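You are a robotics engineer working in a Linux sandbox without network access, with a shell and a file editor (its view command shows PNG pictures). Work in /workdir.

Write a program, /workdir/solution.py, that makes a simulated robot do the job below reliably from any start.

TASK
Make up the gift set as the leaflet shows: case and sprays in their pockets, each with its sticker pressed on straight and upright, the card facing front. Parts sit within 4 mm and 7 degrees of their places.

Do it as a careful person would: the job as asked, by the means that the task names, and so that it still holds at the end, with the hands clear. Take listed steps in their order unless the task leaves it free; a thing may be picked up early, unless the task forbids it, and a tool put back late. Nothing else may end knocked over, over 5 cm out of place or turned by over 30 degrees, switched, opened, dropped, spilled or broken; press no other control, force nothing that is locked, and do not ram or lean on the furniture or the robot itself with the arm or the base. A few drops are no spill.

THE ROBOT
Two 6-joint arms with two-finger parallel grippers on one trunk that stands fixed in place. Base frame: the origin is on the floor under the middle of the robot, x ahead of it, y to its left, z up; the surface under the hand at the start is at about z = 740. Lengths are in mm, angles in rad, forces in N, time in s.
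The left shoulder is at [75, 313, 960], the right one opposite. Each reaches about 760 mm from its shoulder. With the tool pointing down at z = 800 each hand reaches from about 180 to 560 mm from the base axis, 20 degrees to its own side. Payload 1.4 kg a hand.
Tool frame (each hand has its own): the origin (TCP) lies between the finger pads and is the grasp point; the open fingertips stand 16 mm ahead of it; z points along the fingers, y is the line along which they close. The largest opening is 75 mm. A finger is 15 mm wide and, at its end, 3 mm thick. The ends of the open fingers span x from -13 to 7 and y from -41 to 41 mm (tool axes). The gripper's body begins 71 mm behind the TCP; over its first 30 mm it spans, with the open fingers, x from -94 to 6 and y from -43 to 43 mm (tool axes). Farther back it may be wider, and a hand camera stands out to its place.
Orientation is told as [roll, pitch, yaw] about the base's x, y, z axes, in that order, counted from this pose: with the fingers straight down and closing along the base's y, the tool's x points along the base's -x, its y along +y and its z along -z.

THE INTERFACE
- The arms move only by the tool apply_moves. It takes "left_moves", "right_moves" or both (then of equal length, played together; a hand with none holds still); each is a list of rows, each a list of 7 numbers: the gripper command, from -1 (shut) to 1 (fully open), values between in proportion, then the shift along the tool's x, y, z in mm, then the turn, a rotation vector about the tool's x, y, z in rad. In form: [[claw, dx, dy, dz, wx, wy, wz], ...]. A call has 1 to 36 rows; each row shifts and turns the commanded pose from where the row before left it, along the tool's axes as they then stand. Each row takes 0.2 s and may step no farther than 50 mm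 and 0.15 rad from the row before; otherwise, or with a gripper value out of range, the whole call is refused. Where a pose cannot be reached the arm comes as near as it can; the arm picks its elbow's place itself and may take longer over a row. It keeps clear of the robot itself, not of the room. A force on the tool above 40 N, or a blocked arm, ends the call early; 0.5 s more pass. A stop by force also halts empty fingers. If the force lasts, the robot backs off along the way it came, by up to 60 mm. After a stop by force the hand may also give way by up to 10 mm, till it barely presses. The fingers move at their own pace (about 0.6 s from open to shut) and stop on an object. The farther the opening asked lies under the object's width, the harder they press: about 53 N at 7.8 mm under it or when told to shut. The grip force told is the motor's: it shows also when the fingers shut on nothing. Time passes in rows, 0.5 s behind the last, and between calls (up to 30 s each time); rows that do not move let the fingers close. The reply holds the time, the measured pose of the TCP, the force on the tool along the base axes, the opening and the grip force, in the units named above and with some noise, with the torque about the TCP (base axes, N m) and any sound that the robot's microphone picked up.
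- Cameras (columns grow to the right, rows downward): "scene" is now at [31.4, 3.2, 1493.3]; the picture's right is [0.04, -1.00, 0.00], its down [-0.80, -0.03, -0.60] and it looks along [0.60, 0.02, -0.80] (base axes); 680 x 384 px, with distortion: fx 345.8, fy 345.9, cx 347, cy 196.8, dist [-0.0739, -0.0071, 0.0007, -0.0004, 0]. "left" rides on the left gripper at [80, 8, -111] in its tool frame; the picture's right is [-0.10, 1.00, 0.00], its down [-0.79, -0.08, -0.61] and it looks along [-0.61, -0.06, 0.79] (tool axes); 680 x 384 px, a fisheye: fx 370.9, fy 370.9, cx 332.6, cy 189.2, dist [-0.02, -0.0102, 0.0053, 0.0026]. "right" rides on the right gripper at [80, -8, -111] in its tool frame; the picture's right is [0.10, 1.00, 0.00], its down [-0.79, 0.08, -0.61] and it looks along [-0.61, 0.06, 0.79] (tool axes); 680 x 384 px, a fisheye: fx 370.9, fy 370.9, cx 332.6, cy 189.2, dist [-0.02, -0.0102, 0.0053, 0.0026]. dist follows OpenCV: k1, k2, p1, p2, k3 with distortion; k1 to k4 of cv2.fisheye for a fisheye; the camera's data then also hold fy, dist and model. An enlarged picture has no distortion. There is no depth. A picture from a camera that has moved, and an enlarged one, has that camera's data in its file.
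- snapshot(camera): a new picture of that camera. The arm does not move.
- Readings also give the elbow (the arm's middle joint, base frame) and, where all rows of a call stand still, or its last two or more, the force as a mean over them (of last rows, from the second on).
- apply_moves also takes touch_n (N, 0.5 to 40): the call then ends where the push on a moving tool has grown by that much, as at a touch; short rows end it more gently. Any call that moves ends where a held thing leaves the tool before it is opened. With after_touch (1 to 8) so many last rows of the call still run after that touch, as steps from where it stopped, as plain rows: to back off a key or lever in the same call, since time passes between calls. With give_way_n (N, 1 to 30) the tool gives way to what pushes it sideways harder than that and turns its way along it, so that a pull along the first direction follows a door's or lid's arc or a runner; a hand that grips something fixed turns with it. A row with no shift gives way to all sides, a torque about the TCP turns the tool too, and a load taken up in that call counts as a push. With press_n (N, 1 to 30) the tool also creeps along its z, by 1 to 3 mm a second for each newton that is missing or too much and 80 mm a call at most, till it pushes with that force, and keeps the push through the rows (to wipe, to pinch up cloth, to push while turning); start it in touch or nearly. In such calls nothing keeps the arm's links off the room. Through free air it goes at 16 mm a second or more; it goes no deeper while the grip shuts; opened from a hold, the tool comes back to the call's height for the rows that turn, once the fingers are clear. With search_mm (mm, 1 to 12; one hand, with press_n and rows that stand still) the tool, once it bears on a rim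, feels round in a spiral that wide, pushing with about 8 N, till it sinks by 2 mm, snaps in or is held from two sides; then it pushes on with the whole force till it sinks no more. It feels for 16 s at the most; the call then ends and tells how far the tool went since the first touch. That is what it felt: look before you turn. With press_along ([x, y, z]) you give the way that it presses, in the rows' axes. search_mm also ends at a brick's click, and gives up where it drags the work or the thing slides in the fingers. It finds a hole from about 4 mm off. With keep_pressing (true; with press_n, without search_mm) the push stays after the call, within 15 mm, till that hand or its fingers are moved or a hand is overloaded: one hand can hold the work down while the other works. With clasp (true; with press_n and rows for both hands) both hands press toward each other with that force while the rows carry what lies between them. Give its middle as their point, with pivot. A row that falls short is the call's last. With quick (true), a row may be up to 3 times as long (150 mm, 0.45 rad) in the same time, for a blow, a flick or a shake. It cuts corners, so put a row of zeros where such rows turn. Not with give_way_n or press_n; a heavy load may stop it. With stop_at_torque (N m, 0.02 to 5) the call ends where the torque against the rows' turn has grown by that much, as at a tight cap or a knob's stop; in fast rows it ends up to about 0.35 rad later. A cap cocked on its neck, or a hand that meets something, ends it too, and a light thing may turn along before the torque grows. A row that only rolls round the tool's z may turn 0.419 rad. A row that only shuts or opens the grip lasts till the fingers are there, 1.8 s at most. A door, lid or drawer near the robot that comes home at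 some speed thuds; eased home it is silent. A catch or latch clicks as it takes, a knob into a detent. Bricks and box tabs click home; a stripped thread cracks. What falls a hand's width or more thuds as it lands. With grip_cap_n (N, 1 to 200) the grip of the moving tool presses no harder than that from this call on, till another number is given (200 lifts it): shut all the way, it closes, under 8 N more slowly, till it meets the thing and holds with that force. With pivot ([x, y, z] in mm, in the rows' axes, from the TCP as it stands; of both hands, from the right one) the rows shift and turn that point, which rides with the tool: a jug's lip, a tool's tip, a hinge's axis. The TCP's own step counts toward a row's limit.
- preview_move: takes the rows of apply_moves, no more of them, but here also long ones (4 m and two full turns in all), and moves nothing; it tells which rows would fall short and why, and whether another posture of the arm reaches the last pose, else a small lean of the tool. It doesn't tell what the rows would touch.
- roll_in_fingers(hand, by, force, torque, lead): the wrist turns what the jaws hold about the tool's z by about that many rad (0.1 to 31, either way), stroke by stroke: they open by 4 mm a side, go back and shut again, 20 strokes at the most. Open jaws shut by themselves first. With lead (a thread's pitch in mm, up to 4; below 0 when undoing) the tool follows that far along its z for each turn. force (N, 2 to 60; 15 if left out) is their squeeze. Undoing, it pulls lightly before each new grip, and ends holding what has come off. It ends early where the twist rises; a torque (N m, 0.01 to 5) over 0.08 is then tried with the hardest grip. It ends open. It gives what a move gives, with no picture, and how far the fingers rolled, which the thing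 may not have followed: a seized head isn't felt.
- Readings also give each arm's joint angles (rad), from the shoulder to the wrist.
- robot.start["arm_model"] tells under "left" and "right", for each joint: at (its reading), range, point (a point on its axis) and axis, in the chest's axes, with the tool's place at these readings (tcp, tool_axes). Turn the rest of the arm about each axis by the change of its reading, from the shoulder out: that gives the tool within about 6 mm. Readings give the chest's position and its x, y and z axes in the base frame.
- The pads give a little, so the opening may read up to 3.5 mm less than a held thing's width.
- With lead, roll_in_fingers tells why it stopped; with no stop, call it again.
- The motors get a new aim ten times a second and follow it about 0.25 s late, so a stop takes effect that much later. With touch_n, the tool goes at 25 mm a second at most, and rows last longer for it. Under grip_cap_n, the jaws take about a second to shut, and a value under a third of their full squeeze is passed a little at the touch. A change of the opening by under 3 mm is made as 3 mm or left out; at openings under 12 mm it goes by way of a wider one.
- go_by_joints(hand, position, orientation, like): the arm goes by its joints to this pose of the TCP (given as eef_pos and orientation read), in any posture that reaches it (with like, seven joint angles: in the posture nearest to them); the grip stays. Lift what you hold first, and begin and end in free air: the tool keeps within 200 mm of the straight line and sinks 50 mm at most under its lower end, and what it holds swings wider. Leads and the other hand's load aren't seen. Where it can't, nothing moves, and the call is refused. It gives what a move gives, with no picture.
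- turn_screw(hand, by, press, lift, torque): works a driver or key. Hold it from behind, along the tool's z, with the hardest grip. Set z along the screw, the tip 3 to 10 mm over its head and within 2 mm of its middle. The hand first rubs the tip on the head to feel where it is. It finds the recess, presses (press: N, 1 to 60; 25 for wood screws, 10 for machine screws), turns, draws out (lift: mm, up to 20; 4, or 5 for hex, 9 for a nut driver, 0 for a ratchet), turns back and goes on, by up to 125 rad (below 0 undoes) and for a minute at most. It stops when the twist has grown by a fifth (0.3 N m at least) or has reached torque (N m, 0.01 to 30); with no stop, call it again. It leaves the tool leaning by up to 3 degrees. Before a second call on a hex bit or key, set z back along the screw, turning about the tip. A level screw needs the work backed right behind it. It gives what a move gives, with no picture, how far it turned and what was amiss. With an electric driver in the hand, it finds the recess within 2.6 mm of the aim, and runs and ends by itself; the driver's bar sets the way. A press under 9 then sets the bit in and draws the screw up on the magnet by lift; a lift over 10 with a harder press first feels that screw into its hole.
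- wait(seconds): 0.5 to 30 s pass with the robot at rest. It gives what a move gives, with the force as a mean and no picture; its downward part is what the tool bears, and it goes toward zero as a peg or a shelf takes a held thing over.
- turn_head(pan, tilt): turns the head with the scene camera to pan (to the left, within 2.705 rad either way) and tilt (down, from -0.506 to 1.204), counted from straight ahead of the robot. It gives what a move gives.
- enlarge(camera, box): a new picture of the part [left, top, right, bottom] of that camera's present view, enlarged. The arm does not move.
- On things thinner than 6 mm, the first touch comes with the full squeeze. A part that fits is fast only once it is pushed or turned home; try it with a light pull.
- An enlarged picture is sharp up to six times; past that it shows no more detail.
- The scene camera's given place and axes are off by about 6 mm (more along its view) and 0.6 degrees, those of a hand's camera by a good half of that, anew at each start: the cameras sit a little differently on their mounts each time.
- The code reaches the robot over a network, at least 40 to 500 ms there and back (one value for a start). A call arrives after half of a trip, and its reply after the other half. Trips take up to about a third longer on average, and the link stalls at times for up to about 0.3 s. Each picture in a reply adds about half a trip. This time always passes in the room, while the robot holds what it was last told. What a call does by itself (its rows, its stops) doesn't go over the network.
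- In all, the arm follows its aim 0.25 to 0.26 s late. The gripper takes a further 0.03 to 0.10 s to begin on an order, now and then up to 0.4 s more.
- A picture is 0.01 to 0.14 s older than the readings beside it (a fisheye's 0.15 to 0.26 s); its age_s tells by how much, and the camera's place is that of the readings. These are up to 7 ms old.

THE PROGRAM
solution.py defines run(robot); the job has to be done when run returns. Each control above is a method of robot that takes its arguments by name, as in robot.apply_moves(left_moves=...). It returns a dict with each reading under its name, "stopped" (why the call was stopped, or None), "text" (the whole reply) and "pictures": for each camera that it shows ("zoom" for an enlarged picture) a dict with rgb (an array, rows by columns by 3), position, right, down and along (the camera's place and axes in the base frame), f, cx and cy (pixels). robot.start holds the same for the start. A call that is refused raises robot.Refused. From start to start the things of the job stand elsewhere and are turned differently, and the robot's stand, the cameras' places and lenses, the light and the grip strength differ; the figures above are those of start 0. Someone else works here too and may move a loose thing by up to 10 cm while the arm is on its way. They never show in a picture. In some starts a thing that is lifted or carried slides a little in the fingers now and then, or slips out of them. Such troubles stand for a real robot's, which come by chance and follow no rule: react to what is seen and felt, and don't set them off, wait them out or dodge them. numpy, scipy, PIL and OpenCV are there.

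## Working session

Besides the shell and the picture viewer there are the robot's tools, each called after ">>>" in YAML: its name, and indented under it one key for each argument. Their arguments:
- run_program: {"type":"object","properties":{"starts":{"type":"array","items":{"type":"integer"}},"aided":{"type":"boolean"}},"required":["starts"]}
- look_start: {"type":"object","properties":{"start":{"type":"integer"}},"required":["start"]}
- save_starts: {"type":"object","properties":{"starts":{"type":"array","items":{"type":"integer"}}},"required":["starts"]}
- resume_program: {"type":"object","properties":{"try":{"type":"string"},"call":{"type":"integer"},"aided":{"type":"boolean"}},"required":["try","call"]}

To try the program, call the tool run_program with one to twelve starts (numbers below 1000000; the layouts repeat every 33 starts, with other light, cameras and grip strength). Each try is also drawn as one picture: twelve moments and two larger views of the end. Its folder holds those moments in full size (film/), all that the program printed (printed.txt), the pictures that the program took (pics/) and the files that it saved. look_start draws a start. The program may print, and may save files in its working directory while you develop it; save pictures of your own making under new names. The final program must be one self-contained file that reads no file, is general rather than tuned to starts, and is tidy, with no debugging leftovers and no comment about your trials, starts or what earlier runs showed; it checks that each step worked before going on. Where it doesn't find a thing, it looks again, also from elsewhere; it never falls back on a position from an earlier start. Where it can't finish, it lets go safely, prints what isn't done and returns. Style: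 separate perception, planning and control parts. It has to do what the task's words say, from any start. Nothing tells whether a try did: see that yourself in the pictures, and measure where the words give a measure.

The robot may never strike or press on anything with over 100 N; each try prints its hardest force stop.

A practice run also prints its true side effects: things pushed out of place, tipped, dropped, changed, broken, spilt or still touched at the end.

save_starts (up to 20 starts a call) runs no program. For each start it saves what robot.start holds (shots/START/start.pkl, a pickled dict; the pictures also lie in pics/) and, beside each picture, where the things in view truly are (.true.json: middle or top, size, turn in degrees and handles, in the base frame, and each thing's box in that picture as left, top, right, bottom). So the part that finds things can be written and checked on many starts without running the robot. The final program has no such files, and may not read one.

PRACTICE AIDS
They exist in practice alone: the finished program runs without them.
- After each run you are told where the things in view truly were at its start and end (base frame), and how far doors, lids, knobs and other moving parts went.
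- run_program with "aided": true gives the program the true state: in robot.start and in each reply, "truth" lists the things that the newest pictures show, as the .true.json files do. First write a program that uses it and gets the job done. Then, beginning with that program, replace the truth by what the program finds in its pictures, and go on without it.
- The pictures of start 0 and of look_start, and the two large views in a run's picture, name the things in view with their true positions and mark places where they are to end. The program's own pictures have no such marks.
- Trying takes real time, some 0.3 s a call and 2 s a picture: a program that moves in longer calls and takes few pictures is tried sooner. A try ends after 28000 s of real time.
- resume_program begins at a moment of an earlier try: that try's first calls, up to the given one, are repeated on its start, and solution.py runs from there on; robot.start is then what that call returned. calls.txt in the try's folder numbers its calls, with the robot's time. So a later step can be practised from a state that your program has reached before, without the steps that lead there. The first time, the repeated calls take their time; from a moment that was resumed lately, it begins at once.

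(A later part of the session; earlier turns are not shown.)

```bash
cd /workdir && cat src/45_scene.py src/35_things.py src/40_cameras.py
```

```text
# ---------------------------------------------------------------------------
# Perception: finding the things
# ---------------------------------------------------------------------------

WORK_LOW, WORK_HIGH = np.array([240.0, -560.0]), np.array([710.0, 620.0])
WORK_AREA = cuboid((330, -480, MAT_Z), (690, 520, MAT_Z))
MAP_STEP = 2.0


def freedom_of(shift, turn, axes=np.eye(3)):
    """Standard deviations along three axes (mm) and about them (degrees), as twists."""
    return np.diag([*shift, *rad(turn)]) @ np.kron(np.eye(2), axes.T)


def best_match(view, feature, z, inner, outer, yaws):
    """Seen from above at height z: where a feature stands out most in a rectangle against
    a frame around it. Returns that pose and by how much it stands out."""
    grid = np.stack(np.meshgrid(*map(np.arange, WORK_LOW, WORK_HIGH, [MAP_STEP] * 2), [z], indexing="ij"), -1)[:, :, 0]
    pixels = view.project(grid)
    seen = view.shows(pixels)
    values = feature(view.colours(pixels))
    values = np.where(seen, values, np.median(values[seen]) if seen.any() else 0).astype(np.float32)
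    span = np.arange(-int(norm(outer) / 2 / MAP_STEP), int(norm(outer) / 2 / MAP_STEP) + 1) * MAP_STEP
    offsets = np.stack(np.meshgrid(span, span, indexing="ij"), -1)
    best = (np.eye(4), -np.inf)
    for yaw in rad(yaws):
        local = 2 * np.abs(offsets @ rotation(Z * yaw)[:2, :2])
        inside = np.all(local <= inner, -1)
        frame = np.all(local <= outer, -1) & np.any(local > (np.array(inner) + outer) / 2, -1)
        scores = cv2.filter2D(values, -1, (inside / inside.sum() - frame / frame.sum()).astype(np.float32))
        place = np.unravel_index(np.argmax(scores), scores.shape)
        if scores[place] > best[1]:
            best = (flat_pose(grid[place], yaw), float(scores[place]))
    return best


def trusted(fit, least_support=0.55):
    return fit.support >= least_support and fit.seen >= 0.25


class Scene:
    """Where the things are, as last seen."""

    def __init__(self, head):
        self.head = head
        self.box = None
        self.card = None
        self.places = {}

    def pocket(self, part):
        """The pose of a part that sits in its pocket."""
        return self.box @ make_pose([POCKET_X, part.pocket, part.size[2] / 2 - part.depth])

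    def slot(self):
        """The pose of the card in its slot."""
        return self.box @ make_pose([SLOT_X, 0, -SLOT_DEPTH])

    def is_seated(self, part):
        if part.name not in self.places:
            return False
        twist = difference(self.places[part.name], self.pocket(part))
        return bool(np.all(np.abs(twist) < [3.0, 2.5, 3.0, rad(7), rad(3), rad(3)]))

    def covers(self, middle, size, point, margin=0.0):
        """Whether a rectangle, given in the box's frame, lies under a point."""
        return bool(np.all(np.abs(transform(inverse(self.box), point)[:2] - middle) < np.array(size) / 2 + margin))

    def ground(self, point):
        """The height of what lies under a point."""
        if self.covers((0, 0), BOX_SIZE, point):
            return BOX_Z
        return MAT_Z if self.covers(MAT_MIDDLE, MAT_SIZE, point) else TABLE_Z

    def box_outline(self):
        return transform(self.box, BOX_PIECES[0].corners)

    def outline(self, part, pose=None):
        return transform(self.places[part.name] if pose is None else pose, cuboid(*part_blocks(part)[0]))

    def find_box(self):
        """Finds the box with the head's camera, and sets that camera right by it."""
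        wide = self.head.look(WORK_AREA, 0)
        guess, contrast = best_match(wide, lambda colours: np.log(colours[..., 2] + 10), BOX_Z,
                                     (150, 228), (210, 290), np.arange(-40, 41, 5))
        view = self.head.look(transform(guess, BOX_PIECES[0].corners), 25)
        fit = fit_outline([view], BOX_PIECES, guess, freedom_of((8, 8, 8), (0.7, 0.7, 3)))
        if contrast < 0.25 or not trusted(fit, 0.7):
            return False
        self.box = flat_pose([*fit.pose[:2, 3], BOX_Z], yaw_of(fit.pose))
        view.pose = self.head.pose = self.box @ inverse(fit.pose) @ self.head.pose
        self.head.balance(view, self.box)
        return True

    def align_head(self):
        """Sets the head's camera right by the box, which is taken to be where it was."""
        view = self.head.look(self.box_outline(), 25)
        for part in PARTS:
            if part.name in self.places:
                view.hide(self.outline(part))
        fit = fit_outline([view], BOX_PIECES, self.box, freedom_of((2, 2, 0.3), (0.05, 0.05, 0.7)))
        if trusted(fit, 0.7):
            self.head.pose = self.box @ inverse(fit.pose) @ self.head.pose
        return trusted(fit, 0.7)

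    def sight_box(self, camera, view, *in_the_way):
        """Sets a hand's calibration right by the box in one of its pictures."""
        hidden = list(view.hidden)
        for body in [*in_the_way, *(self.outline(part) for part in PARTS if part.name in self.places)]:
            view.hide(body)
        found = camera.fit_landmark(view, BOX_PIECES, self.box)
        if found:
            camera.balance(view, self.box)
        view.hidden = hidden
        return found

    def over_box(self, pose):
        return self.covers((0, 0), BOX_SIZE, pose[:3, 3], 25)

    def hide_nearer(self, view, point):
        """Marks the parts that lie between the camera and a point as being in the way."""
        for part in PARTS:
            if part.name in self.places:
                if norm(self.places[part.name][:2, 3] - view.eye[:2]) < norm(point[:2] - view.eye[:2]) - 25:
                    view.hide(self.outline(part))

    def fit_part(self, part, views, pose, shift=5.0, turn=5.0):
        """Fits a lying part. On the box it may lie at any height and askew."""
        if self.over_box(pose):
            return fit_outline(views, part.pieces, pose, freedom_of((shift, shift, 4), (2, 4, turn)), floor=BOX_Z + 1)
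        return fit_outline(views, part.pieces, pose, freedom_of((shift, shift, 2), (1, 1.5, turn)))

    def confirm_seated(self, part):
        """Looks with the head's camera whether a part sits in its pocket, and where exactly."""
        view = self.head.look(self.outline(part, self.pocket(part)), 20)
        fit = fit_outline([view], part.pieces, self.pocket(part), freedom_of((2, 1.5, 0.3), (0.5, 0.3, 1.5)), floor=BOX_Z + 1)
        return self.accept(part, fit) and self.is_seated(part)

    def orient_case(self, view):
        """Tells the case's ends apart in a view of its right side. The dark seam under its lid is
        broken by the latch in the middle of that side, and by two hinges on the other."""
        def seam(places):
            wall = np.stack(np.meshgrid(places, [-CASE.size[1] / 2], np.arange(-1, 9, 0.25), indexing="ij"), -1)[:, 0]
            shades = brightness(view.colours(view.project(transform(self.places[CASE.name], wall))))
            return np.median((np.minimum(shades[:, :-12], shades[:, 12:]) - shades[:, 6:-6]).max(1))

        if seam([-4, -2, 0, 2, 4]) > 0.12 + 1.5 * seam([-32, -28, -24, 24, 28, 32]):
            self.places[CASE.name] = self.places[CASE.name] @ flat_pose([0, 0, 0], np.pi)

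    def guess_part(self, part, view):
        """Poses to try for a part, from its colour in a picture."""
        lift, z = part.size[2] / 2, MAT_Z
        for _ in range(2):
            if part is CASE:
                pose, contrast = best_match(view, yellow, z + lift, (108, 52), (140, 84), np.arange(-90, 90, 10))
            else:
                pose, contrast = best_match(view, part.colour, z + lift, (16, 16), (56, 56), [0])
            z = self.ground(pose[:3, 3])
        if contrast < 0.3:
            return []
        if part is CASE:
            return [pose]
        return [flat_pose(pose[:3, 3], yaw) @ make_pose([-23, 0, 0]) for yaw in rad(np.arange(0, 360, 24))]

    def search_part(self, part, camera, area=WORK_AREA):
        """Searches an area for a part. Returns whether it was found."""
        self.places.pop(part.name, None)
        wide = camera.look(area, 0)
        guesses = self.guess_part(part, wide)
        if not guesses:
            return False
        view = camera.look(np.vstack([self.outline(part, guess) for guess in guesses]), 15)
        fit = max((self.fit_part(part, [view], guess, 5.0, 10.0) for guess in guesses), key=lambda fit: fit.support)
        return self.accept(part, self.fit_part(part, [view], self.levelled(part, fit.pose), 3.0, 3.0))

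    def levelled(self, part, pose):
        """The pose of a part that lies flat at this place, unless it is on the box."""
        if self.over_box(pose):
            return pose
        middle = transform(pose, [part.balance, 0, 0])
        return flat_pose([*pose[:2, 3], self.ground(middle) + part.size[2] / 2], yaw_of(pose))

    def accept(self, part, fit):
        if trusted(fit):
            self.places[part.name] = fit.pose
        return trusted(fit)

    def search_sticker(self, sticker, camera, area=WORK_AREA):
        """Searches an area for a sticker on the peel block. Returns whether it was found."""
        inner = np.array(sticker.size) - 4
        guess, contrast = best_match(camera.look(area, 0), sticker.colour, LINER_Z, inner, inner + 24, [-15, 0, 15])
        if contrast < 0.2:
            return False
        view = camera.look(transform(guess, sticker.pieces[0].corners), 25)
        return self.accept(sticker, fit_outline([view], sticker.pieces, guess, freedom_of((4, 4, 0.3), (0.2, 0.2, 8)), 1.0))

    def sticker_place(self, sticker):
        """The pose of a sticker that is on its part."""
        part = self.places[sticker.part.name]
        return upright(part) @ make_pose([sticker.middle, 0, sticker.part.size[2] / 2])

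    def fit_laid_sticker(self, sticker, views):
        """By how much a sticker on its part is off its place, or None if it is not seen there."""
        place = self.sticker_place(sticker)
        for spread in (1.0, 3.0):
            fit = fit_outline(views, sticker.pieces, place, freedom_of((3 * spread, 3 * spread, 0.5), (0.5, 1, 4 * spread)), 1.0)
            if trusted(fit, 0.5):
                return difference(fit.pose, place) * [1, 1, 0, 0, 0, 1]
        return None

    def fit_standing_card(self, view, pose, freedom):
        view.hide(transform(upright(pose), cuboid((-14, -95, -4), (14, 95, 20))))
        return fit_outline([view], CARD_PIECES, pose, freedom)

    def search_card(self, camera, area=WORK_AREA):
        """Searches an area for the card in its stand. Returns whether it was found."""
        wide = camera.look(area + [0, 0, 50], 0)
        for part in PARTS:
            if part.name in self.places:
                wide.hide(self.outline(part))
        guess, contrast = best_match(wide, yellow, BAR_FLOOR_Z + CARD_HEIGHT - 6, (8, 150), (36, 190), np.arange(-20, 21, 4))
        if contrast < 0.2:
            return False
        guess[2, 3] = BAR_FLOOR_Z
        view = camera.look(transform(guess, CARD_PIECES[0].corners), 20)
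        fit = self.fit_standing_card(view, guess, freedom_of((6, 6, 0.3), (0.2, 3, 2)))
        if trusted(fit):
            self.card = fit.pose
        return trusted(fit)

    def refit_card(self, view):
        fit = self.fit_standing_card(view, self.card, freedom_of((4, 4, 3), (1, 1.5, 1.5)))
        if trusted(fit):
            self.card = fit.pose

    def card_is_in_slot(self, views):
        fit = fit_outline(views, CARD_PIECES, self.slot(), freedom_of((1, 1, 4), (1.5, 3, 0.5)), floor=BOX_Z + 1)
        off = difference(fit.pose, self.slot())
        return trusted(fit) and off[2] < 3.5 and bool(np.all(np.abs(off) < [4, 4, 6, *rad([3, 7, 3])]))
# ---------------------------------------------------------------------------
# Perception: how the things look (colours are balanced on the box's white top)
# ---------------------------------------------------------------------------

def redness(colours):
    return np.log((colours[..., 0] + 10) / (colours[..., 1] + 10))


def blueness(colours):
    return np.log((colours[..., 2] + 10) / (colours[..., 1] + 10))


def coolness(colours):
    return blueness(colours) - redness(colours)


def brightness(colours):
    return np.log(colours.mean(-1) + 10)


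def yellow(colours):
    return ramp(-blueness(colours), 0.4, 0.6) * ramp(redness(colours), 0.4, 0.33) * ramp(redness(colours), -0.05, 0.05)


def pink(colours):
    return ramp(redness(colours), 0.06, 0.36) * ramp(blueness(colours), -0.08, 0.0)


def blue(colours):
    return ramp(coolness(colours), 0.2, 0.5) * ramp(redness(colours), -0.06, -0.12)


def green(colours):
    return ramp(-redness(colours), 0.15, 0.35) * ramp(-blueness(colours), 0.0, 0.1)


def orange(colours):
    return ramp(redness(colours), 0.25, 0.37) * ramp(-blueness(colours), 0.3, 0.5)


def navy(colours):
    return ramp(blueness(colours), 0.11, 0.2) * ramp(redness(colours), -0.1, -0.05) * ramp(redness(colours), 0.2, 0.1)


def edge_of(colour, step=0.3):
    """A test for edges with more of a colour inside than outside."""
    return lambda inside, outside: ramp(colour(inside) - colour(outside), step / 4, step)


def box_rim(inside, outside):
    return (ramp(inside[..., 2] / (outside[..., 2] + 5), 1.25, 1.6) * ramp(coolness(inside), -0.5, -0.35)
            * (0.55 + 0.45 * ramp(coolness(inside) - coolness(outside), 0.05, 0.2)))


def box_slot(inside, outside):
    return 0.5 * ramp(outside[..., 2] / (inside[..., 2] + 5), 1.0, 1.15) * ramp(coolness(inside), -0.45, -0.3)


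def clear_plastic(inside, outside):
    lighter = ramp(brightness(inside) - brightness(outside), 0.02, 0.15)
    cooler = ramp(coolness(inside) - coolness(outside), 0.005, 0.045) * ramp(coolness(inside), 0.0, 0.03)
    return np.maximum(lighter, 0.8 * cooler)


def tinted_plastic(colour):
    return lambda inside, outside: np.maximum(edge_of(colour, 0.12)(inside, outside), 0.7 * clear_plastic(inside, outside))


def slab(length, width, radius, layers):
    """Corners of a rounded body; each layer is a height and how far it is drawn in."""
    return np.vstack([at_height(rounded_rectangle(length - 2 * inset, width - 2 * inset, radius - inset), z)
                      for z, inset in layers])


def along_x(points):
    return points[:, [2, 0, 1]]


def rod(diameter, begin, end):
    return along_x(slab(diameter, diameter, diameter / 2, [(begin, 0), (end, 0)]))


def spray_pieces(colour):
    body = np.vstack([slab(33.8, 33.8, 8.6, [(-50.2, 1.3), (-49.8, 0.4), (-49, 0), (8.1, 0)]), slab(22.8, 22.8, 11.4, [(15.9, 0)])])
    cap = slab(21, 21, 10.5, [(28.8, 0), (49.7, 0), (51, 1.3)])
    return [Piece(along_x(body), clear_plastic, True), Piece(rod(24.1, 15, 28.8), edge_of(colour), True),
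            Piece(along_x(cap), tinted_plastic(colour), True)]


def darker_than_white(inside, outside):
    return ramp(brightness(outside) - brightness(inside), 0.1, 0.4) * ramp(blueness(inside), -0.05, 0.05)


BOX_PIECES = [Piece(at_height(rounded_rectangle(154, 232), 0), box_rim),
              Piece(at_height(rounded_rectangle(4, 163) + [62.5, 0], -1), box_slot)]
CASE_PIECES = [Piece(slab(112.2, 56, 8.2, [(-11.7, 2.2), (-9.5, 0), (10.4, 0), (11.7, 1.2)]), edge_of(yellow))]
CARD_PIECES = [Piece(cuboid((-0.5, -CARD_WIDTH / 2, 0), (0.5, CARD_WIDTH / 2, CARD_HEIGHT)), edge_of(yellow))]


def sticker_pieces(length, width, test):
    """The printed field inside a sticker's white border."""
    return [Piece(at_height(rounded_rectangle(length - 2.4, width - 2.4, 3), 0), test)]


Part = namedtuple("Part", "name colour pieces size balance pocket depth extras")
Part.__doc__ = """A part with its size, the x of its centre of weight, the y and depth of its pocket
and the corners of what sticks out of it. Its frame has the origin in its middle and x along it."""

Sticker = namedtuple("Sticker", "name colour pieces size part middle")
Sticker.__doc__ = """A sticker, the part it goes on and the x of its middle there."""

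KEY_RING = [((14, -33, -3), (38, -10, 3))]
CASE = Part("yellow case", yellow, CASE_PIECES, (112.0, 56.0, 22.0), 0.0, 0.0, 9.0, [])
BLUE_SPRAY = Part("blue spray", blue, spray_pieces(blue), (102.0, 34.0, 34.0), -15.0, -82.0, 12.0, KEY_RING)
PINK_SPRAY = Part("pink spray", pink, spray_pieces(pink), (102.0, 34.0, 34.0), -15.0, 82.0, 12.0, KEY_RING)
PARTS = [CASE, BLUE_SPRAY, PINK_SPRAY]
STICKERS = [Sticker("green sticker", green, sticker_pieces(46, 24, edge_of(green)), (46.0, 24.0), PINK_SPRAY, -21.0),
            Sticker("navy sticker", navy, sticker_pieces(72, 42, darker_than_white), (72.0, 42.0), CASE, 0.0),
            Sticker("orange sticker", orange, sticker_pieces(46, 24, edge_of(orange)), (46.0, 24.0), BLUE_SPRAY, -21.0)]


def part_blocks(part):
    """The room that a part takes, as pairs of opposite corners."""
    half = np.array(part.size) / 2
    return [(-half, half), *part.extras]
# ---------------------------------------------------------------------------
# Perception: the cameras
# ---------------------------------------------------------------------------

def picture_pose(picture):
    axes = np.column_stack([picture["right"], picture["down"], picture["along"]])
    return make_pose(picture["position"], Rotation.from_matrix(axes).as_matrix())


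class Lens:
    """Tells which part of a camera's picture to enlarge."""

    def __init__(self, picture):
        self.size = np.array(np.shape(picture["rgb"])[1::-1])
        self.focal = np.array([picture["f"], picture.get("fy", picture["f"])])
        self.centre = np.array([picture["cx"], picture["cy"]])
        self.bend = picture.get("dist", [0, 0])[:2]
        self.fisheye = picture.get("model") == "fisheye"

    def pixels(self, slopes):
        slope = norm(slopes, axis=-1, keepdims=True) + 1e-9
        radius = np.arctan(slope) if self.fisheye else np.minimum(slope, 1.4)
        radius = radius * (1 + self.bend[0] * radius ** 2 + self.bend[1] * radius ** 4)
        return slopes / slope * radius * self.focal + self.centre

    def window(self, camera, points, margin):
        """A box whose enlargement shows the points with a margin (mm) around them."""
        local = transform(inverse(camera), points)
        depth = np.maximum(local[:, 2:], 30.0)
        low = np.clip(((local[:, :2] - margin) / depth).min(0), -1.15, 1.0)
        high = np.clip(((local[:, :2] + margin) / depth).max(0), low + 0.12, 1.15)
        if self.fisheye:
            middle, half = (low + high) / 2, (high - low).max() / 2
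            middle[1] = np.clip(middle[1], -0.45, 0.45)
            half = np.array([half, min(half, 0.52 - abs(middle[1]))])
            low, high = middle - half, middle + half
        low, high = self.pixels(np.array([low, high]))
        low = np.clip(low, 0, self.size - 20)
        return [int(value) for value in (*low, *np.clip(high, low + 12, self.size))]


def darker_inside(inside, outside):
    return ramp(outside.sum(-1) / (inside.sum(-1) + 10), 1.15, 1.5)


class Camera:
    """What all cameras share: a colour balance, taken from the white top of the box."""

    WHITE_SPOTS = np.array([[x, y, 0] for x in range(-64, 56, 4) for y in (-107, -47, 47, 107)], float)
    gains = None

    def balance(self, view, box):
        pixels = view.project(transform(box, self.WHITE_SPOTS))
        if self.gains is None and view.shows(pixels).sum() > 20:
            white = np.median(view.colours(pixels[view.shows(pixels)]), 0)
            self.gains = white.mean() / white


class HandCamera(Camera):
    """The camera on a hand. Its pictures are placed by the hand's calibrated pose."""

    def __init__(self, robot, arm):
        self.robot, self.arm = robot, arm
        picture = robot.start["pictures"][arm.side]
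        self.lens = Lens(picture)
        self.given_mount = self.mount = inverse(arm.read_pose) @ picture_pose(picture)

    @property
    def pose(self):
        return self.arm.pose @ self.mount

    def look(self, points, margin=15.0):
        """A picture of these points, taken with the arm at rest."""
        for _ in range(3):
            before = self.arm.read_pose[:3, 3]
            box = self.lens.window(self.pose, points, margin)
            picture = self.robot.enlarge(camera=self.arm.side, box=box)["pictures"]["zoom"]
            self.arm.note_pose(picture_pose(picture) @ inverse(self.given_mount))
            if norm(self.arm.read_pose[:3, 3] - before) < 1.0:
                break
        view = View(picture, self.pose, self.gains)
        for body in gripper_bodies(self.arm.gap):
            view.hide(transform(self.arm.pose, body))
        return view

    def find_mount(self):
        """Finds how the camera sits on the hand, from the outline of the open fingers."""
        fingers = [finger_sections(self.arm.gap, side) for side in (-1, 1)]
        view = self.look(transform(self.arm.pose, np.vstack([finger[0] for finger in fingers])), 35.0)
        view.pose, view.hidden = self.mount, []
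        view.hide(cuboid((-90, -90, -35), (12, 90, -35)))
        pieces = [Piece(np.vstack(part), darker_inside, True) for finger in fingers for part in (finger[:3], finger[2:4])]
        freedom = [np.concatenate([axis * 4.0, [0, 0, 0]]) for axis in (X, Y, Z)]
        freedom += [turn_about(axis * 0.004, view.eye, np.zeros(3)) for axis in (X, Y, Z)]
        fit = fit_outline([view], pieces, np.eye(4), freedom, 1.0)
        if fit.support > 0.5:
            self.mount = inverse(fit.pose) @ self.mount
        return fit.support > 0.5

    def fit_landmark(self, view, pieces, pose, floor=-np.inf):
        """Corrects the arm's calibration by a thing whose pose is known. Returns whether it could."""
        arm, origin = self.arm, pose[:3, 3]
        freedom = np.linalg.cholesky(arm.calibration.doubt(arm.joints, origin)).T * 1.3
        fit = fit_outline([view], pieces, pose, freedom, floor=floor)
        if fit.support < 0.6 or fit.seen < 0.2:
            return False
        arm.calibration.correct(arm.joints, origin, -difference(fit.pose, pose), fit.covariance)
        view.pose = self.pose
        return True


class HeadCamera(Camera):
    """The camera on the head."""

    def __init__(self, robot):
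        self.robot = robot
        self.lens = Lens(robot.start["pictures"]["scene"])
        self.pose = picture_pose(robot.start["pictures"]["scene"])

    def turn(self, pan, tilt):
        self.robot.turn_head(pan=pan, tilt=tilt)
        self.robot.wait(seconds=0.5)
        self.pose = picture_pose(self.robot.snapshot(camera="scene")["pictures"]["scene"])

    def look(self, points, margin=15.0):
        reply = self.robot.enlarge(camera="scene", box=self.lens.window(self.pose, points, margin))
        return View(reply["pictures"]["zoom"], self.pose, self.gains)
```

```bash
cd /workdir && cat src/62_plan_sticker.py src/75_sticker.py src/30_fit.py dev.py exp_full.py exp_card.py
```

```text
# ---------------------------------------------------------------------------
# Planning: how to peel a sticker, lay it and press it on
# ---------------------------------------------------------------------------

PINCH_PITCH, LAYING_PITCH, LAID_SLOPE = rad(25), rad(20), rad(11)
BITE = 11.0
PRESSING_FORCE = 9.0


def tip_pose(position, axes):
    """The tool's pose with its fingertips at a position."""
    return make_pose(position, axes) @ make_pose([0, 0, -TIP])


def pinch_pose(position, pitch=PINCH_PITCH):
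    """The tool reaching forward and a little down, with one finger above the other."""
    return tip_pose(position, axes_from(rotation(Y * pitch) @ X, -Z))


def peeling_path(sticker):
    """Tool poses in the sticker's frame that lift it off its liner, from the pinch on."""
    start, free = X * (BITE - sticker.size[0] / 2), sticker.size[0] - BITE
    return [pinch_pose(start + free * np.array([ahead, 0, up]))
            for ahead, up in [(0, 0), (0.03, 0.12), (0.09, 0.3), (0.2, 0.52), (0.37, 0.8), (0.54, 1.15), (0.54, 1.6)]]


def offered_pose(sticker, height, slope=LAYING_PITCH):
    """A sticker's pose in the frame of its place when it slopes down to its far end, which is at a height."""
    end = X * sticker.size[0] / 2
    return make_pose(end + Z * height, rotation(Y * slope)) @ make_pose(-end)


def laying_pose(sticker, held):
    """The tool's pose in the frame of a sticker's place when the far end rests there and the sticker sags."""
    tool = offered_pose(sticker, 0) @ inverse(held)
    tip = transform(inverse(held), Z * TIP)
    return shifted(tool, transform(offered_pose(sticker, 0, LAID_SLOPE), tip) - transform(tool, Z * TIP))


def pinning_spot(sticker):
    """Where to pin a sticker down while its near end is still held."""
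    return X * (sticker.size[0] / 2 - 6)


def pressing_spots(sticker):
    """Points all over a sticker, from its far end to its near end."""
    length, width = sticker.size
    lanes = [-3.5, 3.5] if width < 30 else [-14, 0, 14]
    places = np.linspace(length / 2 - 3, 3 - length / 2, int(length * len(lanes) / 7))
    return np.array([[x, lanes[i % len(lanes)], 0] for i, x in enumerate(places)])


def plan_press(arm, points, obstacles):
    """The most upright way for the shut fingers to press on some points.
    Returns its lean and the tool's pose when they touch the origin."""
    tips = np.vstack([finger_sections(0, side)[0] for side in (-1, 1)])
    body = hand_points(0)[hand_points(0)[:, 2] < -10]
    for lean in (0, 10, 20, 27, 34, 41):
        for yaw, roll in [(90, 0), (75, 0), (75, 20), (90, 25), (50, 20), (25, 0)]:
            axes = hand_pose(np.zeros(3), -yaw * arm.sign, lean)[:3, :3] @ rotation(Z * rad(roll) * arm.sign)
            corners = tips @ axes.T
            tool = make_pose(-corners[corners[:, 2] < corners[:, 2].min() + 0.5].mean(0), axes)
            poses = [shifted(tool, point) for point in points]
            if strain(arm, poses + [shifted(poses[0], Z * 25)]) < 0.8 and obstacles.clearance(body, poses) > 8:
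                return lean, tool
    return np.inf, None


class StickerStep:
    """Peels a sticker and lays it on its part with the right hand, pins it with the left, and presses it on."""

    def __init__(self, workplace, sticker):
        self.workplace, self.sticker, self.scene = workplace, sticker, workplace.scene
        self.arm, self.helper = workplace.right, workplace.left
        self.aim = f"the {sticker.name} on the {sticker.part.name}"
        self.length = sticker.size[0]
        self.held = self.goal = self.pin = None

    def do(self):
        attempt(self.fetch, self.recover, 3)
        attempt(self.line_up, self.lift, 3)
        self.release()
        attempt(self.press, self.workplace.draw_back, 2)
        self.workplace.survey()
        if not self.is_done():
            raise Trouble(f"the {self.sticker.name} is not straight on the {self.sticker.part.name}")

    def is_done(self):
        if not self.scene.confirm_seated(self.sticker.part):
            return False
        corners = transform(self.scene.sticker_place(self.sticker), self.sticker.pieces[0].corners)
        off = self.scene.fit_laid_sticker(self.sticker, [self.workplace.head.look(corners, 20)])
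        return off is not None and norm(off[:2]) < 4 and abs(off[5]) < rad(7)

    def give_up(self):
        self.workplace.draw_back()

    def fetch(self):
        self.workplace.survey()
        self.workplace.search(partial(self.scene.search_sticker, self.sticker), self.sticker.name, [(30, -260), (30, -360)])
        self.plan()
        self.peel()
        self.bring()

    def plan(self):
        part = self.sticker.part
        if not self.scene.confirm_seated(part):
            raise Trouble(f"the {part.name} is not in its pocket")
        self.goal = self.scene.sticker_place(self.sticker)
        self.held = inverse(pinch_pose(X * (BITE - self.length / 2), 0.0))
        obstacles = Obstacles(self.scene, part).with_hand(self.goal @ laying_pose(self.sticker, self.held), 10)
        self.pin = plan_press(self.helper, [self.pinning_spot()], obstacles)[1]
        if self.pin is None:
            raise Trouble(f"the left hand does not reach the {part.name}")

    def hovering(self, height):
        return self.goal @ offered_pose(self.sticker, height) @ inverse(self.held)

    def pinning_spot(self):
        return transform(self.goal, pinning_spot(self.sticker))

    def peel(self):
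        """Pinches the end that stands out over the peel block, and lifts the sticker off."""
        place, camera = self.scene.places[self.sticker.name], self.workplace.cameras[self.arm]
        path = [place @ pose for pose in peeling_path(self.sticker)]
        self.workplace.travel(self.arm, shifted(path[0], [-45, 0, 25]))
        self.arm.grip(20)
        for pose in (shifted(path[0], [-22, 0, 2]), shifted(path[0], [-8, 0, 0]), path[0]):
            view = camera.look(transform(place, self.sticker.pieces[0].corners), 15)
            if not camera.fit_landmark(view, self.sticker.pieces, place):
                raise Trouble(f"the {self.sticker.name} is no longer where it was")
            self.arm.move(pose, 7.0)
        self.arm.settle(path[0], (1.5, 1.5, 1.5), 4)
        self.arm.grip(0)
        tip = transform(inverse(place) @ self.arm.pose, Z * TIP)
        self.held = inverse(pinch_pose([*tip[:2], 0], 0.0))
        self.arm.move(path[-1], 4.0, by_way_of=path[1:-1])

    def bring(self):
        """Holds the sticker above its place, with the left hand's camera on it."""
        self.workplace.travel(self.arm, self.hovering(30), load=transform(self.held, self.sticker.pieces[0].corners), speed=20.0)
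        self.workplace.sight_box(self.arm)
        self.workplace.travel(self.helper, shifted(self.pin, self.pinning_spot() - X * 12) @ make_pose([-8, 0, -80]))
        self.helper.grip(0)
        self.workplace.sight_box(self.helper)
        self.look_at_load()

    def recover(self):
        self.workplace.draw_back()

    def fit(self, pose, hinge):
        """The sticker's pose as the head and the left hand see it. It may slope otherwise about a hinge."""
        corners = transform(pose, self.sticker.pieces[0].corners)
        views = [self.workplace.look(camera, corners) for camera in (self.workplace.head, self.workplace.cameras[self.helper])]
        for spread in (1.0, 3.0):
            freedom = [*freedom_of((2 * spread, 2 * spread, 1), (1, 0, 3 * spread), pose[:3, :3]),
                       turn_about(pose[:3, 1] * rad(3 * spread), hinge, pose[:3, 3])]
            fit = fit_outline(views, self.sticker.pieces, pose, freedom, 1.0)
            if trusted(fit, 0.5):
                return fit.pose
        raise Trouble(f"the {self.sticker.name} is not seen in the fingers")

    def look_at_load(self):
        """Finds how the sticker stands in the fingers."""
        found = self.fit(self.arm.pose @ self.held, transform(self.arm.pose, Z * TIP))
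        self.held = inverse(self.arm.pose) @ found

    def line_up(self):
        """Rests the sticker's far end on its part, and slides it right there."""
        for height in (12, 4):
            self.arm.move(self.hovering(height), 6.0)
            self.look_at_load()
        aim = self.goal @ laying_pose(self.sticker, self.held)
        laid = self.goal @ offered_pose(self.sticker, 0, LAID_SLOPE)
        self.arm.move(aim, 3.0)
        for tolerance in (1.0, 1.2, 1.4, 1.7, 2.0, 2.5):
            self.arm.settle(aim, (0.7, 0.7, 1.5), 4)
            off = difference(self.fit(laid, transform(self.goal, X * self.length / 2)), laid) * [1, 1, 0, 0, 0, 1]
            if norm(off[:2]) < tolerance and abs(off[5]) < rad(2 * tolerance):
                return
            here = make_pose([*self.arm.pose[:2, 3], aim[2, 3]], self.arm.pose[:3, :3])
            aim = displaced(shifted(here, -off[:3]), -turn_about(off[3:], laid[:3, 3], here[:3, 3]))
        raise Trouble(f"the {self.sticker.name} does not come to its place")

    def lift(self):
        self.arm.move(shifted(self.arm.pose, Z * 15), 3.0)

    def dab(self, arm, tool, point):
        """Presses on a point, and stays there. Returns whether the fingers met it."""
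        height = max(arm.pose[2, 3], tool[2, 3] + point[2] + 7)
        way = [make_pose([*pose[:2, 3], height], tool[:3, :3]) for pose in (arm.pose, shifted(tool, point))]
        arm.push(shifted(tool, point - Z), -Z * PRESSING_FORCE, way)
        return arm.miss(shifted(tool, point), (7.0, 7.0, 5.0), 4.0) < 1

    def release(self):
        """Pins the sticker's far end down and draws the right fingers off it."""
        spot = self.pinning_spot()
        self.helper.move(shifted(self.pin, spot + Z * 12), 10.0)
        self.helper.settle(shifted(self.pin, spot + Z * 12), (2.0, 2.0, 4.0), 3)
        self.dab(self.helper, self.pin, spot)
        self.arm.grip(6)
        tip = transform(inverse(self.goal) @ self.arm.pose, Z * TIP)
        self.arm.move(self.goal @ pinch_pose(tip + [-30, 0, 2]), 3.0)
        clear = self.goal @ pinch_pose(tip + [-42, -45, 12])
        self.arm.move(self.scene.box @ pinch_pose([-80, -230, 100], rad(45)), 20.0, by_way_of=[clear])
        self.helper.move(shifted(self.helper.pose, Z * 25), 7.0)

    def press(self):
        """Presses the sticker on all over, with the hand that can do it more upright."""
        spots = transform(self.goal, pressing_spots(self.sticker))
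        plans = {arm: plan_press(arm, spots[[0, 1, -2, -1]], Obstacles(self.scene, self.sticker.part))
                 for arm in (self.helper, self.arm)}
        arm = min(plans, key=lambda arm: plans[arm][0])
        tool = plans[arm][1]
        self.workplace.rest(self.workplace.other(arm))
        self.workplace.travel(arm, shifted(tool, spots[0] + Z * 45))
        self.workplace.sight_box(arm)
        arm.grip(0)
        arm.move(shifted(tool, spots[0] + Z * 8))
        missed = sum(not (self.dab(arm, tool, spot) or self.dab(arm, tool, spot)) for spot in spots)
        arm.move(shifted(arm.pose, Z * 30), 8.0)
        if missed > 1:
            raise Trouble(f"the {self.sticker.name} is not pressed on all over")
# ---------------------------------------------------------------------------
# Perception: pictures, and fitting a known outline to them
# ---------------------------------------------------------------------------

class View:
    """An enlarged (undistorted) picture with the pose of its camera."""

    def __init__(self, picture, pose, gains=None):
        self.rgb = cv2.GaussianBlur(np.asarray(picture["rgb"], np.float32), (0, 0), 0.7)
        if gains is not None:
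            self.rgb *= np.float32(gains)
        self.f = float(picture["f"])
        self.centre = np.array([picture["cx"], picture["cy"]], float)
        self.pose = pose
        self.hidden = []

    @property
    def eye(self):
        return self.pose[:3, 3]

    def project(self, points):
        local = (np.asarray(points, float) - self.eye) @ self.pose[:3, :3]
        return local[..., :2] / np.maximum(local[..., 2:], 1.0) * self.f + self.centre

    def grain(self, points):
        """The pixels that a step of the search for edges takes: one, or more where things are near."""
        return max(1.0, 0.28 * self.f / norm(points.mean(0) - self.eye))

    def on_level(self, pixels, z):
        """Where the rays through these pixels meet the height z."""
        flat = (np.asarray(pixels, float) - self.centre) / self.f
        rays = np.concatenate([flat, np.ones_like(flat[..., :1])], -1) @ self.pose[:3, :3].T
        return self.eye + rays * (z - self.eye[2]) / rays[..., 2:]

    def colours(self, pixels):
        pixels = np.asarray(pixels, np.float32)
        grid = pixels if pixels.ndim == 3 else pixels[None]
        found = cv2.remap(self.rgb, grid, None, cv2.INTER_LINEAR, borderMode=cv2.BORDER_REPLICATE)
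        return found.reshape(pixels.shape[:-1] + (3,))

    def shows(self, pixels, margin=2):
        """Which pixels lie in the picture and outside all that is known to be in the way."""
        size = np.array(self.rgb.shape[1::-1])
        seen = np.all((pixels >= margin) & (pixels < size - margin), -1)
        for outline in self.hidden:
            seen &= ~within(outline, pixels, 2.0)
        return seen

    def hide(self, points):
        """Marks the convex body with these corners as being in the way."""
        pixels = self.project(points)
        self.hidden.append(pixels[hull_order(pixels)])


def hull_order(pixels):
    return cv2.convexHull(pixels.astype(np.float32), returnPoints=False).ravel()


def outward_normals(polygon):
    along = np.roll(polygon, -1, 0) - polygon
    return np.column_stack([along[:, 1], -along[:, 0]]) / (norm(along, axis=1)[:, None] + 1e-9)


def within(polygon, pixels, margin=0.0):
    normals = outward_normals(polygon)
    return np.all(pixels @ normals.T - np.sum(polygon * normals, 1) < margin, -1)


Piece = namedtuple("Piece", "corners test solid", defaults=(False,))
Piece.__doc__ = """A convex part of a thing, with a test of the colours on both sides of its outline.
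A solid piece hides the outlines of the other pieces."""

Fit = namedtuple("Fit", "pose support seen covariance")
Fit.__doc__ = """A fitted pose, the share of the seen outline that lies on edges, and the share seen."""


def outline_samples(view, pieces, pose, spacing):
    """Points on each piece's outline as seen from the view, with their normals in the picture."""
    shapes = []
    for piece in pieces:
        corners = transform(pose, piece.corners)
        pixels = view.project(corners)
        order = hull_order(pixels)
        shapes.append((corners[order], pixels[order]))
    samples = []
    for index, (corners, polygon) in enumerate(shapes):
        sides = np.roll(corners, -1, 0) - corners
        lengths = norm(sides, axis=1) + 1e-9
        ends = np.cumsum(lengths)
        places = np.arange(spacing / 2, ends[-1], spacing)
        side = np.searchsorted(ends, places)
        points = corners[side] + sides[side] * (1 - (ends[side] - places) / lengths[side])[:, None]
        pixels = view.project(points)
        free = np.ones(len(points), bool)
        for other, piece in enumerate(pieces):
            if piece.solid and other != index:
                free &= ~within(shapes[other][1], pixels, 1.0)
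        samples.append((points[free], outward_normals(polygon)[side][free]))
    return samples


def edge_candidates(view, pixels, normals, reach, test, count=4):
    """For each pixel the best edges along its normal: their offsets and strengths."""
    steps = np.arange(-reach - 2, reach + 3, dtype=float)
    lines = pixels[:, None] + steps[None, :, None] * normals[:, None]
    colours = view.colours(lines)
    slope = norm(colours[:, 2:] - colours[:, :-2], axis=2)
    before, here, after = slope[:, :-2], slope[:, 1:-1], slope[:, 2:]
    contrast = here / (colours[:, 2:-2].sum(2) + 60.0)
    strength = contrast ** 2 / (contrast ** 2 + 0.02 ** 2) * test(colours[:, :-4], colours[:, 4:])
    strength *= (here >= before) & (here > after) & view.shows(lines[:, 2:-2])
    offsets = steps[2:-2] + 0.5 * (before - after) / np.minimum(before - 2 * here + after, -1e-6)
    best = np.argsort(-strength, axis=1)[:, :count]
    return np.take_along_axis(offsets, best, 1).clip(-2 * reach, 2 * reach), np.take_along_axis(strength, best, 1)


def pixel_jacobian(view, points, normals, origin):
    """How far each point moves along its normal, in pixels, for a twist about the origin."""
    axes = view.pose[:3, :3]
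    local = (points - view.eye) @ axes
    depth = np.maximum(local[:, 2:], 1.0)
    pull = np.column_stack([normals, -np.sum(normals * local[:, :2] / depth, 1)]) * view.f / depth @ axes.T
    return np.hstack([pull, np.cross(points - origin, pull)])


def match_edges(jacobian, offsets, strengths, state, starts, widths):
    """Slides an outline onto edge candidates from several starts, and keeps the best result.

    `state` is the present deviation from the expected pose in standard deviations;
    the starts and the result are steps from there."""
    steps = starts.copy()
    weight = min(1.0, 60.0 / len(offsets))
    for width in widths:
        misses = offsets[None] - (steps @ jacobian.T)[:, :, None]
        likeness = strengths[None] * np.exp(-0.5 * (misses / width) ** 2)
        shares = likeness / (likeness.sum(2, keepdims=True) + 0.15)
        scale = weight / (0.6 * width) ** 2
        information = np.einsum("hn,ni,nj->hij", shares.sum(2) * scale, jacobian, jacobian, optimize=True)
        information += np.eye(len(state))
        pull = ((shares * offsets[None]).sum(2) * scale) @ jacobian - state
        steps = np.linalg.solve(information, pull[..., None])[..., 0]
    misses = offsets[None] - (steps @ jacobian.T)[:, :, None]
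    hits = (strengths[None] * np.exp(-0.5 * (misses / widths[-1]) ** 2)).max(2)
    best = np.argmax(2.0 * weight * hits.sum(1) - 0.5 * ((steps + state) ** 2).sum(1))
    return steps[best], hits[best], information[best]


def fit_outline(views, pieces, pose, freedom, spacing=2.0, floor=-np.inf):
    """Fits a thing's pose to pictures. The rows of `freedom` are the twists, one
    standard deviation each, by which it may differ from the expected pose.
    What lies below the height `floor` is taken as hidden."""
    freedom = np.asarray(freedom, float)
    expected, state = pose, np.zeros(len(freedom))
    random = np.random.default_rng(0)
    for stage, (limit, tries) in enumerate([(150, 48), (14, 12), (5, 1), (4, 1)]):
        found, total = [], 0
        for view in views:
            for piece, (points, normals) in zip(pieces, outline_samples(view, pieces, pose, spacing)):
                seen = view.shows(view.project(points)) & (points[:, 2] > floor)
                total += len(points)
                if seen.any():
                    points, normals = points[seen], normals[seen]
                    normals = normals * view.grain(points)
                    moves = pixel_jacobian(view, points, normals, pose[:3, 3]) @ freedom.T
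                    found.append((view, piece, points, normals, moves / view.grain(points) ** 2))
        if sum(len(entry[2]) for entry in found) < 12:
            return Fit(expected, 0.0, 0.0, freedom.T @ freedom)
        jacobian = np.vstack([entry[4] for entry in found])
        spread = np.percentile(norm(jacobian, axis=1), 80)
        reach = int(np.clip(3 * spread, 4, limit))
        candidates = [edge_candidates(view, view.project(points), normals, reach, piece.test, 6 if reach > 20 else 3)
                      for view, piece, points, normals, _ in found]
        offsets, strengths = (np.vstack(part) for part in zip(*candidates))
        starts = random.normal(size=(tries, len(state))) * min(1.2, reach / (2.5 * spread))
        starts[0] = 0
        widths = np.geomspace(max(reach / 5, 1.2), 1.0 if stage else max(1.2, reach / 30), 8)
        step, hits, information = match_edges(jacobian, offsets, strengths, state, starts, widths)
        state = state + step
        pose = displaced(expected, state @ freedom)
    covariance = freedom.T @ np.linalg.solve(information, freedom)
    return Fit(pose, float(np.mean(hits > 0.25)), len(hits) / total, covariance)


# ---- dev hooks (not part of the final program)
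import pickle,os,time,sys
np.set_printoptions(precision=2,suppress=True,linewidth=200)
class Dev: n=0;calls=0;t=0;robot=None;tag=''
def log(*a):
    with open('log.txt','a') as f: print('[%d %.0fs]'%(Dev.calls,Dev.t),*a,file=f)
def fmt(T): return '%s rpy%s'%(T[:3,3].round(1),np.degrees(Rotation.from_matrix(T[:3,:3]).as_euler('xyz')).round(1))
def tw(e): return '%s %sdeg'%(e[:3].round(1),np.degrees(e[3:]).round(1))
class Spy:
    def __init__(s,r): s._r=r;s.start=r.start;s.Refused=r.Refused;Dev.robot=s;s.truth={}
    def __getattr__(s,k):
        def f(**kw):
            Dev.calls+=1;r=getattr(s._r,k)(**kw);Dev.t=r.get('time_s',Dev.t);s.last=r
            for t in r.get('truth') or []: s.truth[t['name']]=t
            if r.get('stopped'): log('STOPPED',k,r['stopped'])
            extra=[l for l in r['text'].split('\n') if not l.startswith(('left_','right_','chest','head pan','time_s')) and 'joints allow' not in l and 'times; it has' not in l and l!='taken']
            if extra: log('TEXT',extra)
            return r
        return f
_vi=View.__init__
def _view_init(s,p,pose,gains=None):
    _vi(s,p,pose,gains);Dev.n+=1;s.n=Dev.n
    cv2.imwrite('v%03d.png'%Dev.n,np.asarray(p['rgb'])[...,::-1])
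    
    pickle.dump(dict(f=p['f'],cx=p['cx'],cy=p['cy'],pose=pose,gains=gains,truth=dict(Dev.robot.truth)),open('v%03d.pkl'%Dev.n,'wb'))
View.__init__=_view_init
_fo=fit_outline
def fit_outline(views,pieces,pose,freedom,spacing=2.0,floor=-np.inf):
    F=_fo(views,pieces,pose,freedom,spacing,floor);Dev.k=getattr(Dev,'k',0)+1
    if sys._getframe(2).f_code.co_name=='<genexpr>': Dev.k-=1;return F
    log(' fit',Dev.k,sys._getframe(1).f_code.co_name,'v',[v.n for v in views],'sup %.2f seen %.2f'%(F.support,F.seen),'d',tw(difference(F.pose,pose)),'->',fmt(F.pose))
    pickle.dump(dict(views=[(v.n,v.pose,v.hidden) for v in views],pieces=[(p.corners,getattr(p.test,'__name__',''),p.solid) for p in pieces],pose=pose,freedom=freedom,spacing=spacing,floor=floor,fit=tuple(F)),open('f%03d.pkl'%Dev.k,'wb'))
    return F
class _P(pickle.Pickler):
    def persistent_id(s,o):
        for i,t in enumerate(PARTS+STICKERS):
            if o is t: return 'T:%d'%i
        return 'robot' if isinstance(o,Spy) else ('G:'+o.__name__ if (isinstance(o,type) or callable(o)) and getattr(o,'__name__',None) in globals() and globals()[o.__name__] is o and getattr(o,'__module__','')==__name__ else None)
class _U(pickle.Unpickler):
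    def persistent_load(s,i): return Dev.robot if i=='robot' else (PARTS+STICKERS)[int(i[2:])] if i[0]=='T' else globals()[i[2:]]
def checkpoint(name,obj):
    _P(open('cp_%s.pkl'%name,'wb')).dump((Dev.calls,obj));log('CHECKPOINT',name,'call',Dev.calls)
def restore(run,name):
    Dev.calls,obj=_U(open('/workdir/runs/%s/cp_%s.pkl'%(run,name),'rb')).load();return obj
_move=Arm.move
def _move2(s,pose,speed=12.0,extra=0.0,by_way_of=()):
    p0=s.pose;r=_move(s,pose,speed,extra,by_way_of);by=sys._getframe(1).f_code.co_name
    with open('moves.txt','a') as f: print(Dev.calls,s.side[0],by,'to',pose[:3,3].round(1),'len %.1f'%norm(pose[:3,3]-p0[:3,3]),'err',tw(difference(s.pose,pose)),'F',s.force,'gap',s.gap,file=f)
    return r
Arm.move=_move2

_ti=Trouble.__init__
def _t_init(s,*a): _ti(s,*a);sys._getframe(1).f_code.co_name!='do' and log('TROUBLE',*a)
Trouble.__init__=_t_init
def tpose(name):
    t=[v for k,v in Dev.robot.truth.items() if name in k]
    if not t: return np.eye(4),0
    t=t[0];return flat_pose(t['centre'],rad(t['yaw']+90))@make_pose([0,7.5*('spray' in t['name']),0]),t['tilt']
def vs(W,name,pose):
    """believed pose against truth, both in the box frame"""
    if not Dev.robot.truth: return ''
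    B=tpose('gift box')[0] if any('gift box' in k for k in Dev.robot.truth) else make_pose([500,265+tpose('navy')[0][1,3],760])
    T,tilt=tpose(name);T=inverse(shifted(B,[0,0,12]))@T;P=inverse(W.scene.box)@pose
    return 'TRUE %s yaw %.0f tilt %s | believed %s'%(T[:3,3].round(1),np.degrees(yaw_of(T)),tilt,fmt(P))
def trace(cls,name,after=None):
    f=getattr(cls,name)
    def g(s,*a,**k):
        log('>',cls.__name__,name);r=f(s,*a,**k)
        if after: log('  ',name,after(s,r))
        return r
    setattr(cls,name,g)
_key=lambda s:s.part.name.split()[0]+(' mask' if s.part is CASE else ' pocket')
trace(PartStep,'refit',lambda s,r:vs(s,_key(s),s.place))
trace(PartStep,'look_at_load',lambda s,r:vs(s,_key(s),s.arm.pose@s.held)+' held '+fmt(s.held))
trace(PartStep,'approach',lambda s,r:fmt(r.grasp)+' goal '+fmt(r.goal))
for n in('put','let_go','recover'): trace(PartStep,n)
def vsk(s,pose): return vs(s,s.sticker.name,pose)+' part '+vs(s,s.sticker.part.name.split()[0]+(' mask' if s.sticker.part is CASE else ' pocket'),s.scene.places[s.sticker.part.name]).split('|')[0]
trace(StickerStep,'fit',lambda s,r:vsk(s,r)+' goal '+fmt(inverse(s.scene.box)@s.goal))
_fls=Scene.fit_laid_sticker
def _fls2(s,st,views):
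    r=_fls(s,st,views);T,tilt=tpose(st.name);P=tpose(st.part.name.split()[0]+(' mask' if st.part is CASE else ' pocket'))[0]
    log('   LAID',st.name,'off',r is not None and tw(r),'TRUE off',(inverse(P)@T)[:3,3].round(1)-[st.middle,0,st.part.size[2]/2],'yaw %.0f tilt'%np.degrees(yaw_of(inverse(P)@T)),tilt);return r
Scene.fit_laid_sticker=_fls2
for n in('plan','peel','bring','line_up','release','press'): trace(StickerStep,n)
_play=Arm.play
def _play2(s,path,extra=0.0):
    j0=s.joints;_play(s,path,extra);e=difference(s.read_pose,s.chain.pose(path[-1]))
    if norm(e[:3])>20 or norm(e[3:])>.06:
        log('SHORT',s.side,tw(e),'from',j0,'to',path[-1],'got',s.joints,'rows',len(path))
Arm.play=_play2
Arm.adrift=False
_send=Arm.send
def _send2(s,commands,**o):
    _send(s,commands,**o);r=Dev.robot.last
    with open('stiff.pkl','ab') as f: pickle.dump((s.side,s.command,s.joints,r[s.side+'_ft_force'],r[s.side+'_ft_torque'],sys._getframe(3).f_code.co_name),f)
Arm.send=_send2

def tcard(s):
    t=[v for k,v in Dev.robot.truth.items() if 'card' in k]
    return 'CARD true %s yaw %s tilt %s'%(t[0]['centre'],t[0]['yaw']+90,t[0]['tilt']) if t else ''
def bcard(s,P): 
    off=s.scene.box[:3,3]-[500,round((s.scene.box[1,3]-8)/50)*50+5,772]
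    return ' bel %s %s'%((transform(P,Z*61)-off).round(1),fmt(P).split('rpy')[1])
trace(CardStep,'look_at_load',lambda s,r:tcard(s)+bcard(s,s.arm.pose@s.held)+' tip in card '+str(transform(inverse(s.held),Z*TIP).round(1)))
for n in('approach','draw_out','insert','lift','let_go'): trace(CardStep,n)
def final_truth():
    T=Dev.robot.truth
    if not T: return
    B=shifted(tpose('gift box')[0],[0,0,12]);out=[]
    for p,k in zip(PARTS,('mask case','blue pocket','pink pocket')):
        P,tilt=tpose(k);P=inverse(B)@P;out.append('%s %s y%.0f t%s'%(k[:4],(P[:3,3]-[POCKET_X,p.pocket,p.size[2]/2-p.depth]).round(0),np.degrees(yaw_of(P)),tilt))
        s=[s for s in STICKERS if s.part is p][0];S,tilt=tpose(s.name);S=inverse(B)@S
        out.append('%s %s y%.0f t%s'%(s.name[:3],(S[:3,3]-[POCKET_X+s.middle,p.pocket,p.size[2]-p.depth]).round(0),np.degrees(yaw_of(S)),tilt))
    C,tilt=tpose('card');C=inverse(B)@C;out.append('card %s y%.0f t%s'%((C[:3,3]-[SLOT_X,0,42]).round(0),np.degrees(yaw_of(C)),tilt))
    log('FINAL',' | '.join(out).replace('.',''))
_co=carry_out
def carry_out(step):
    checkpoint(step.aim.split()[1]+('_st' if 'sticker' in step.aim else ''),step.workplace);_co(step)
_run=run
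def run(robot):
    _run(Spy(robot));final_truth()
_s=Arm.send
def _s2(s,c,**o):
    try: _s(s,c,**o)
    finally:
        S=getattr(Dev,'S',0);names=[sys._getframe(k).f_code.co_name for k in range(1,6)]
        if S and s.side=='left' and ('draw_out' in names or 'take_up' in names):
            N=Dev.robot.last['left_finger_force']
            S.workplace.head.look(transform(S.scene.card,CARD_PIECES[0].corners),50)
            off=S.scene.box[:3,3]-[500,round((S.scene.box[1,3]-8)/50)*50+5,772]
            log('NUDGE',names[0],tcard(S),'tip',(transform(s.pose,Z*TIP)-off).round(1),'gap',s.gap,'N',N,'el %.2f'%s.joints[2])
Arm.send=_s2
_pc=plan_card
def plan_card(a,s):
    g,f=_pc(a,s);log('PLAN lean %.0f skew %.0f'%(np.degrees(np.arccos(-g[2,2])),np.degrees(norm(difference(f,g)[3:]))),'tip',transform(f,Z*TIP).round(1));return g,f
def run(robot):
    global CARD_SQUEEZE;CARD_SQUEEZE=5.0 if int(os.getcwd().split("_start")[1].split("_")[0]) in(6,14,9) else 5.0
    robot=Spy(robot);W=Workplace(robot);W.prepare();S=Dev.S=CardStep(W);checkpoint('card',W)
    carry_out(S);log('END',tcard(S))
```

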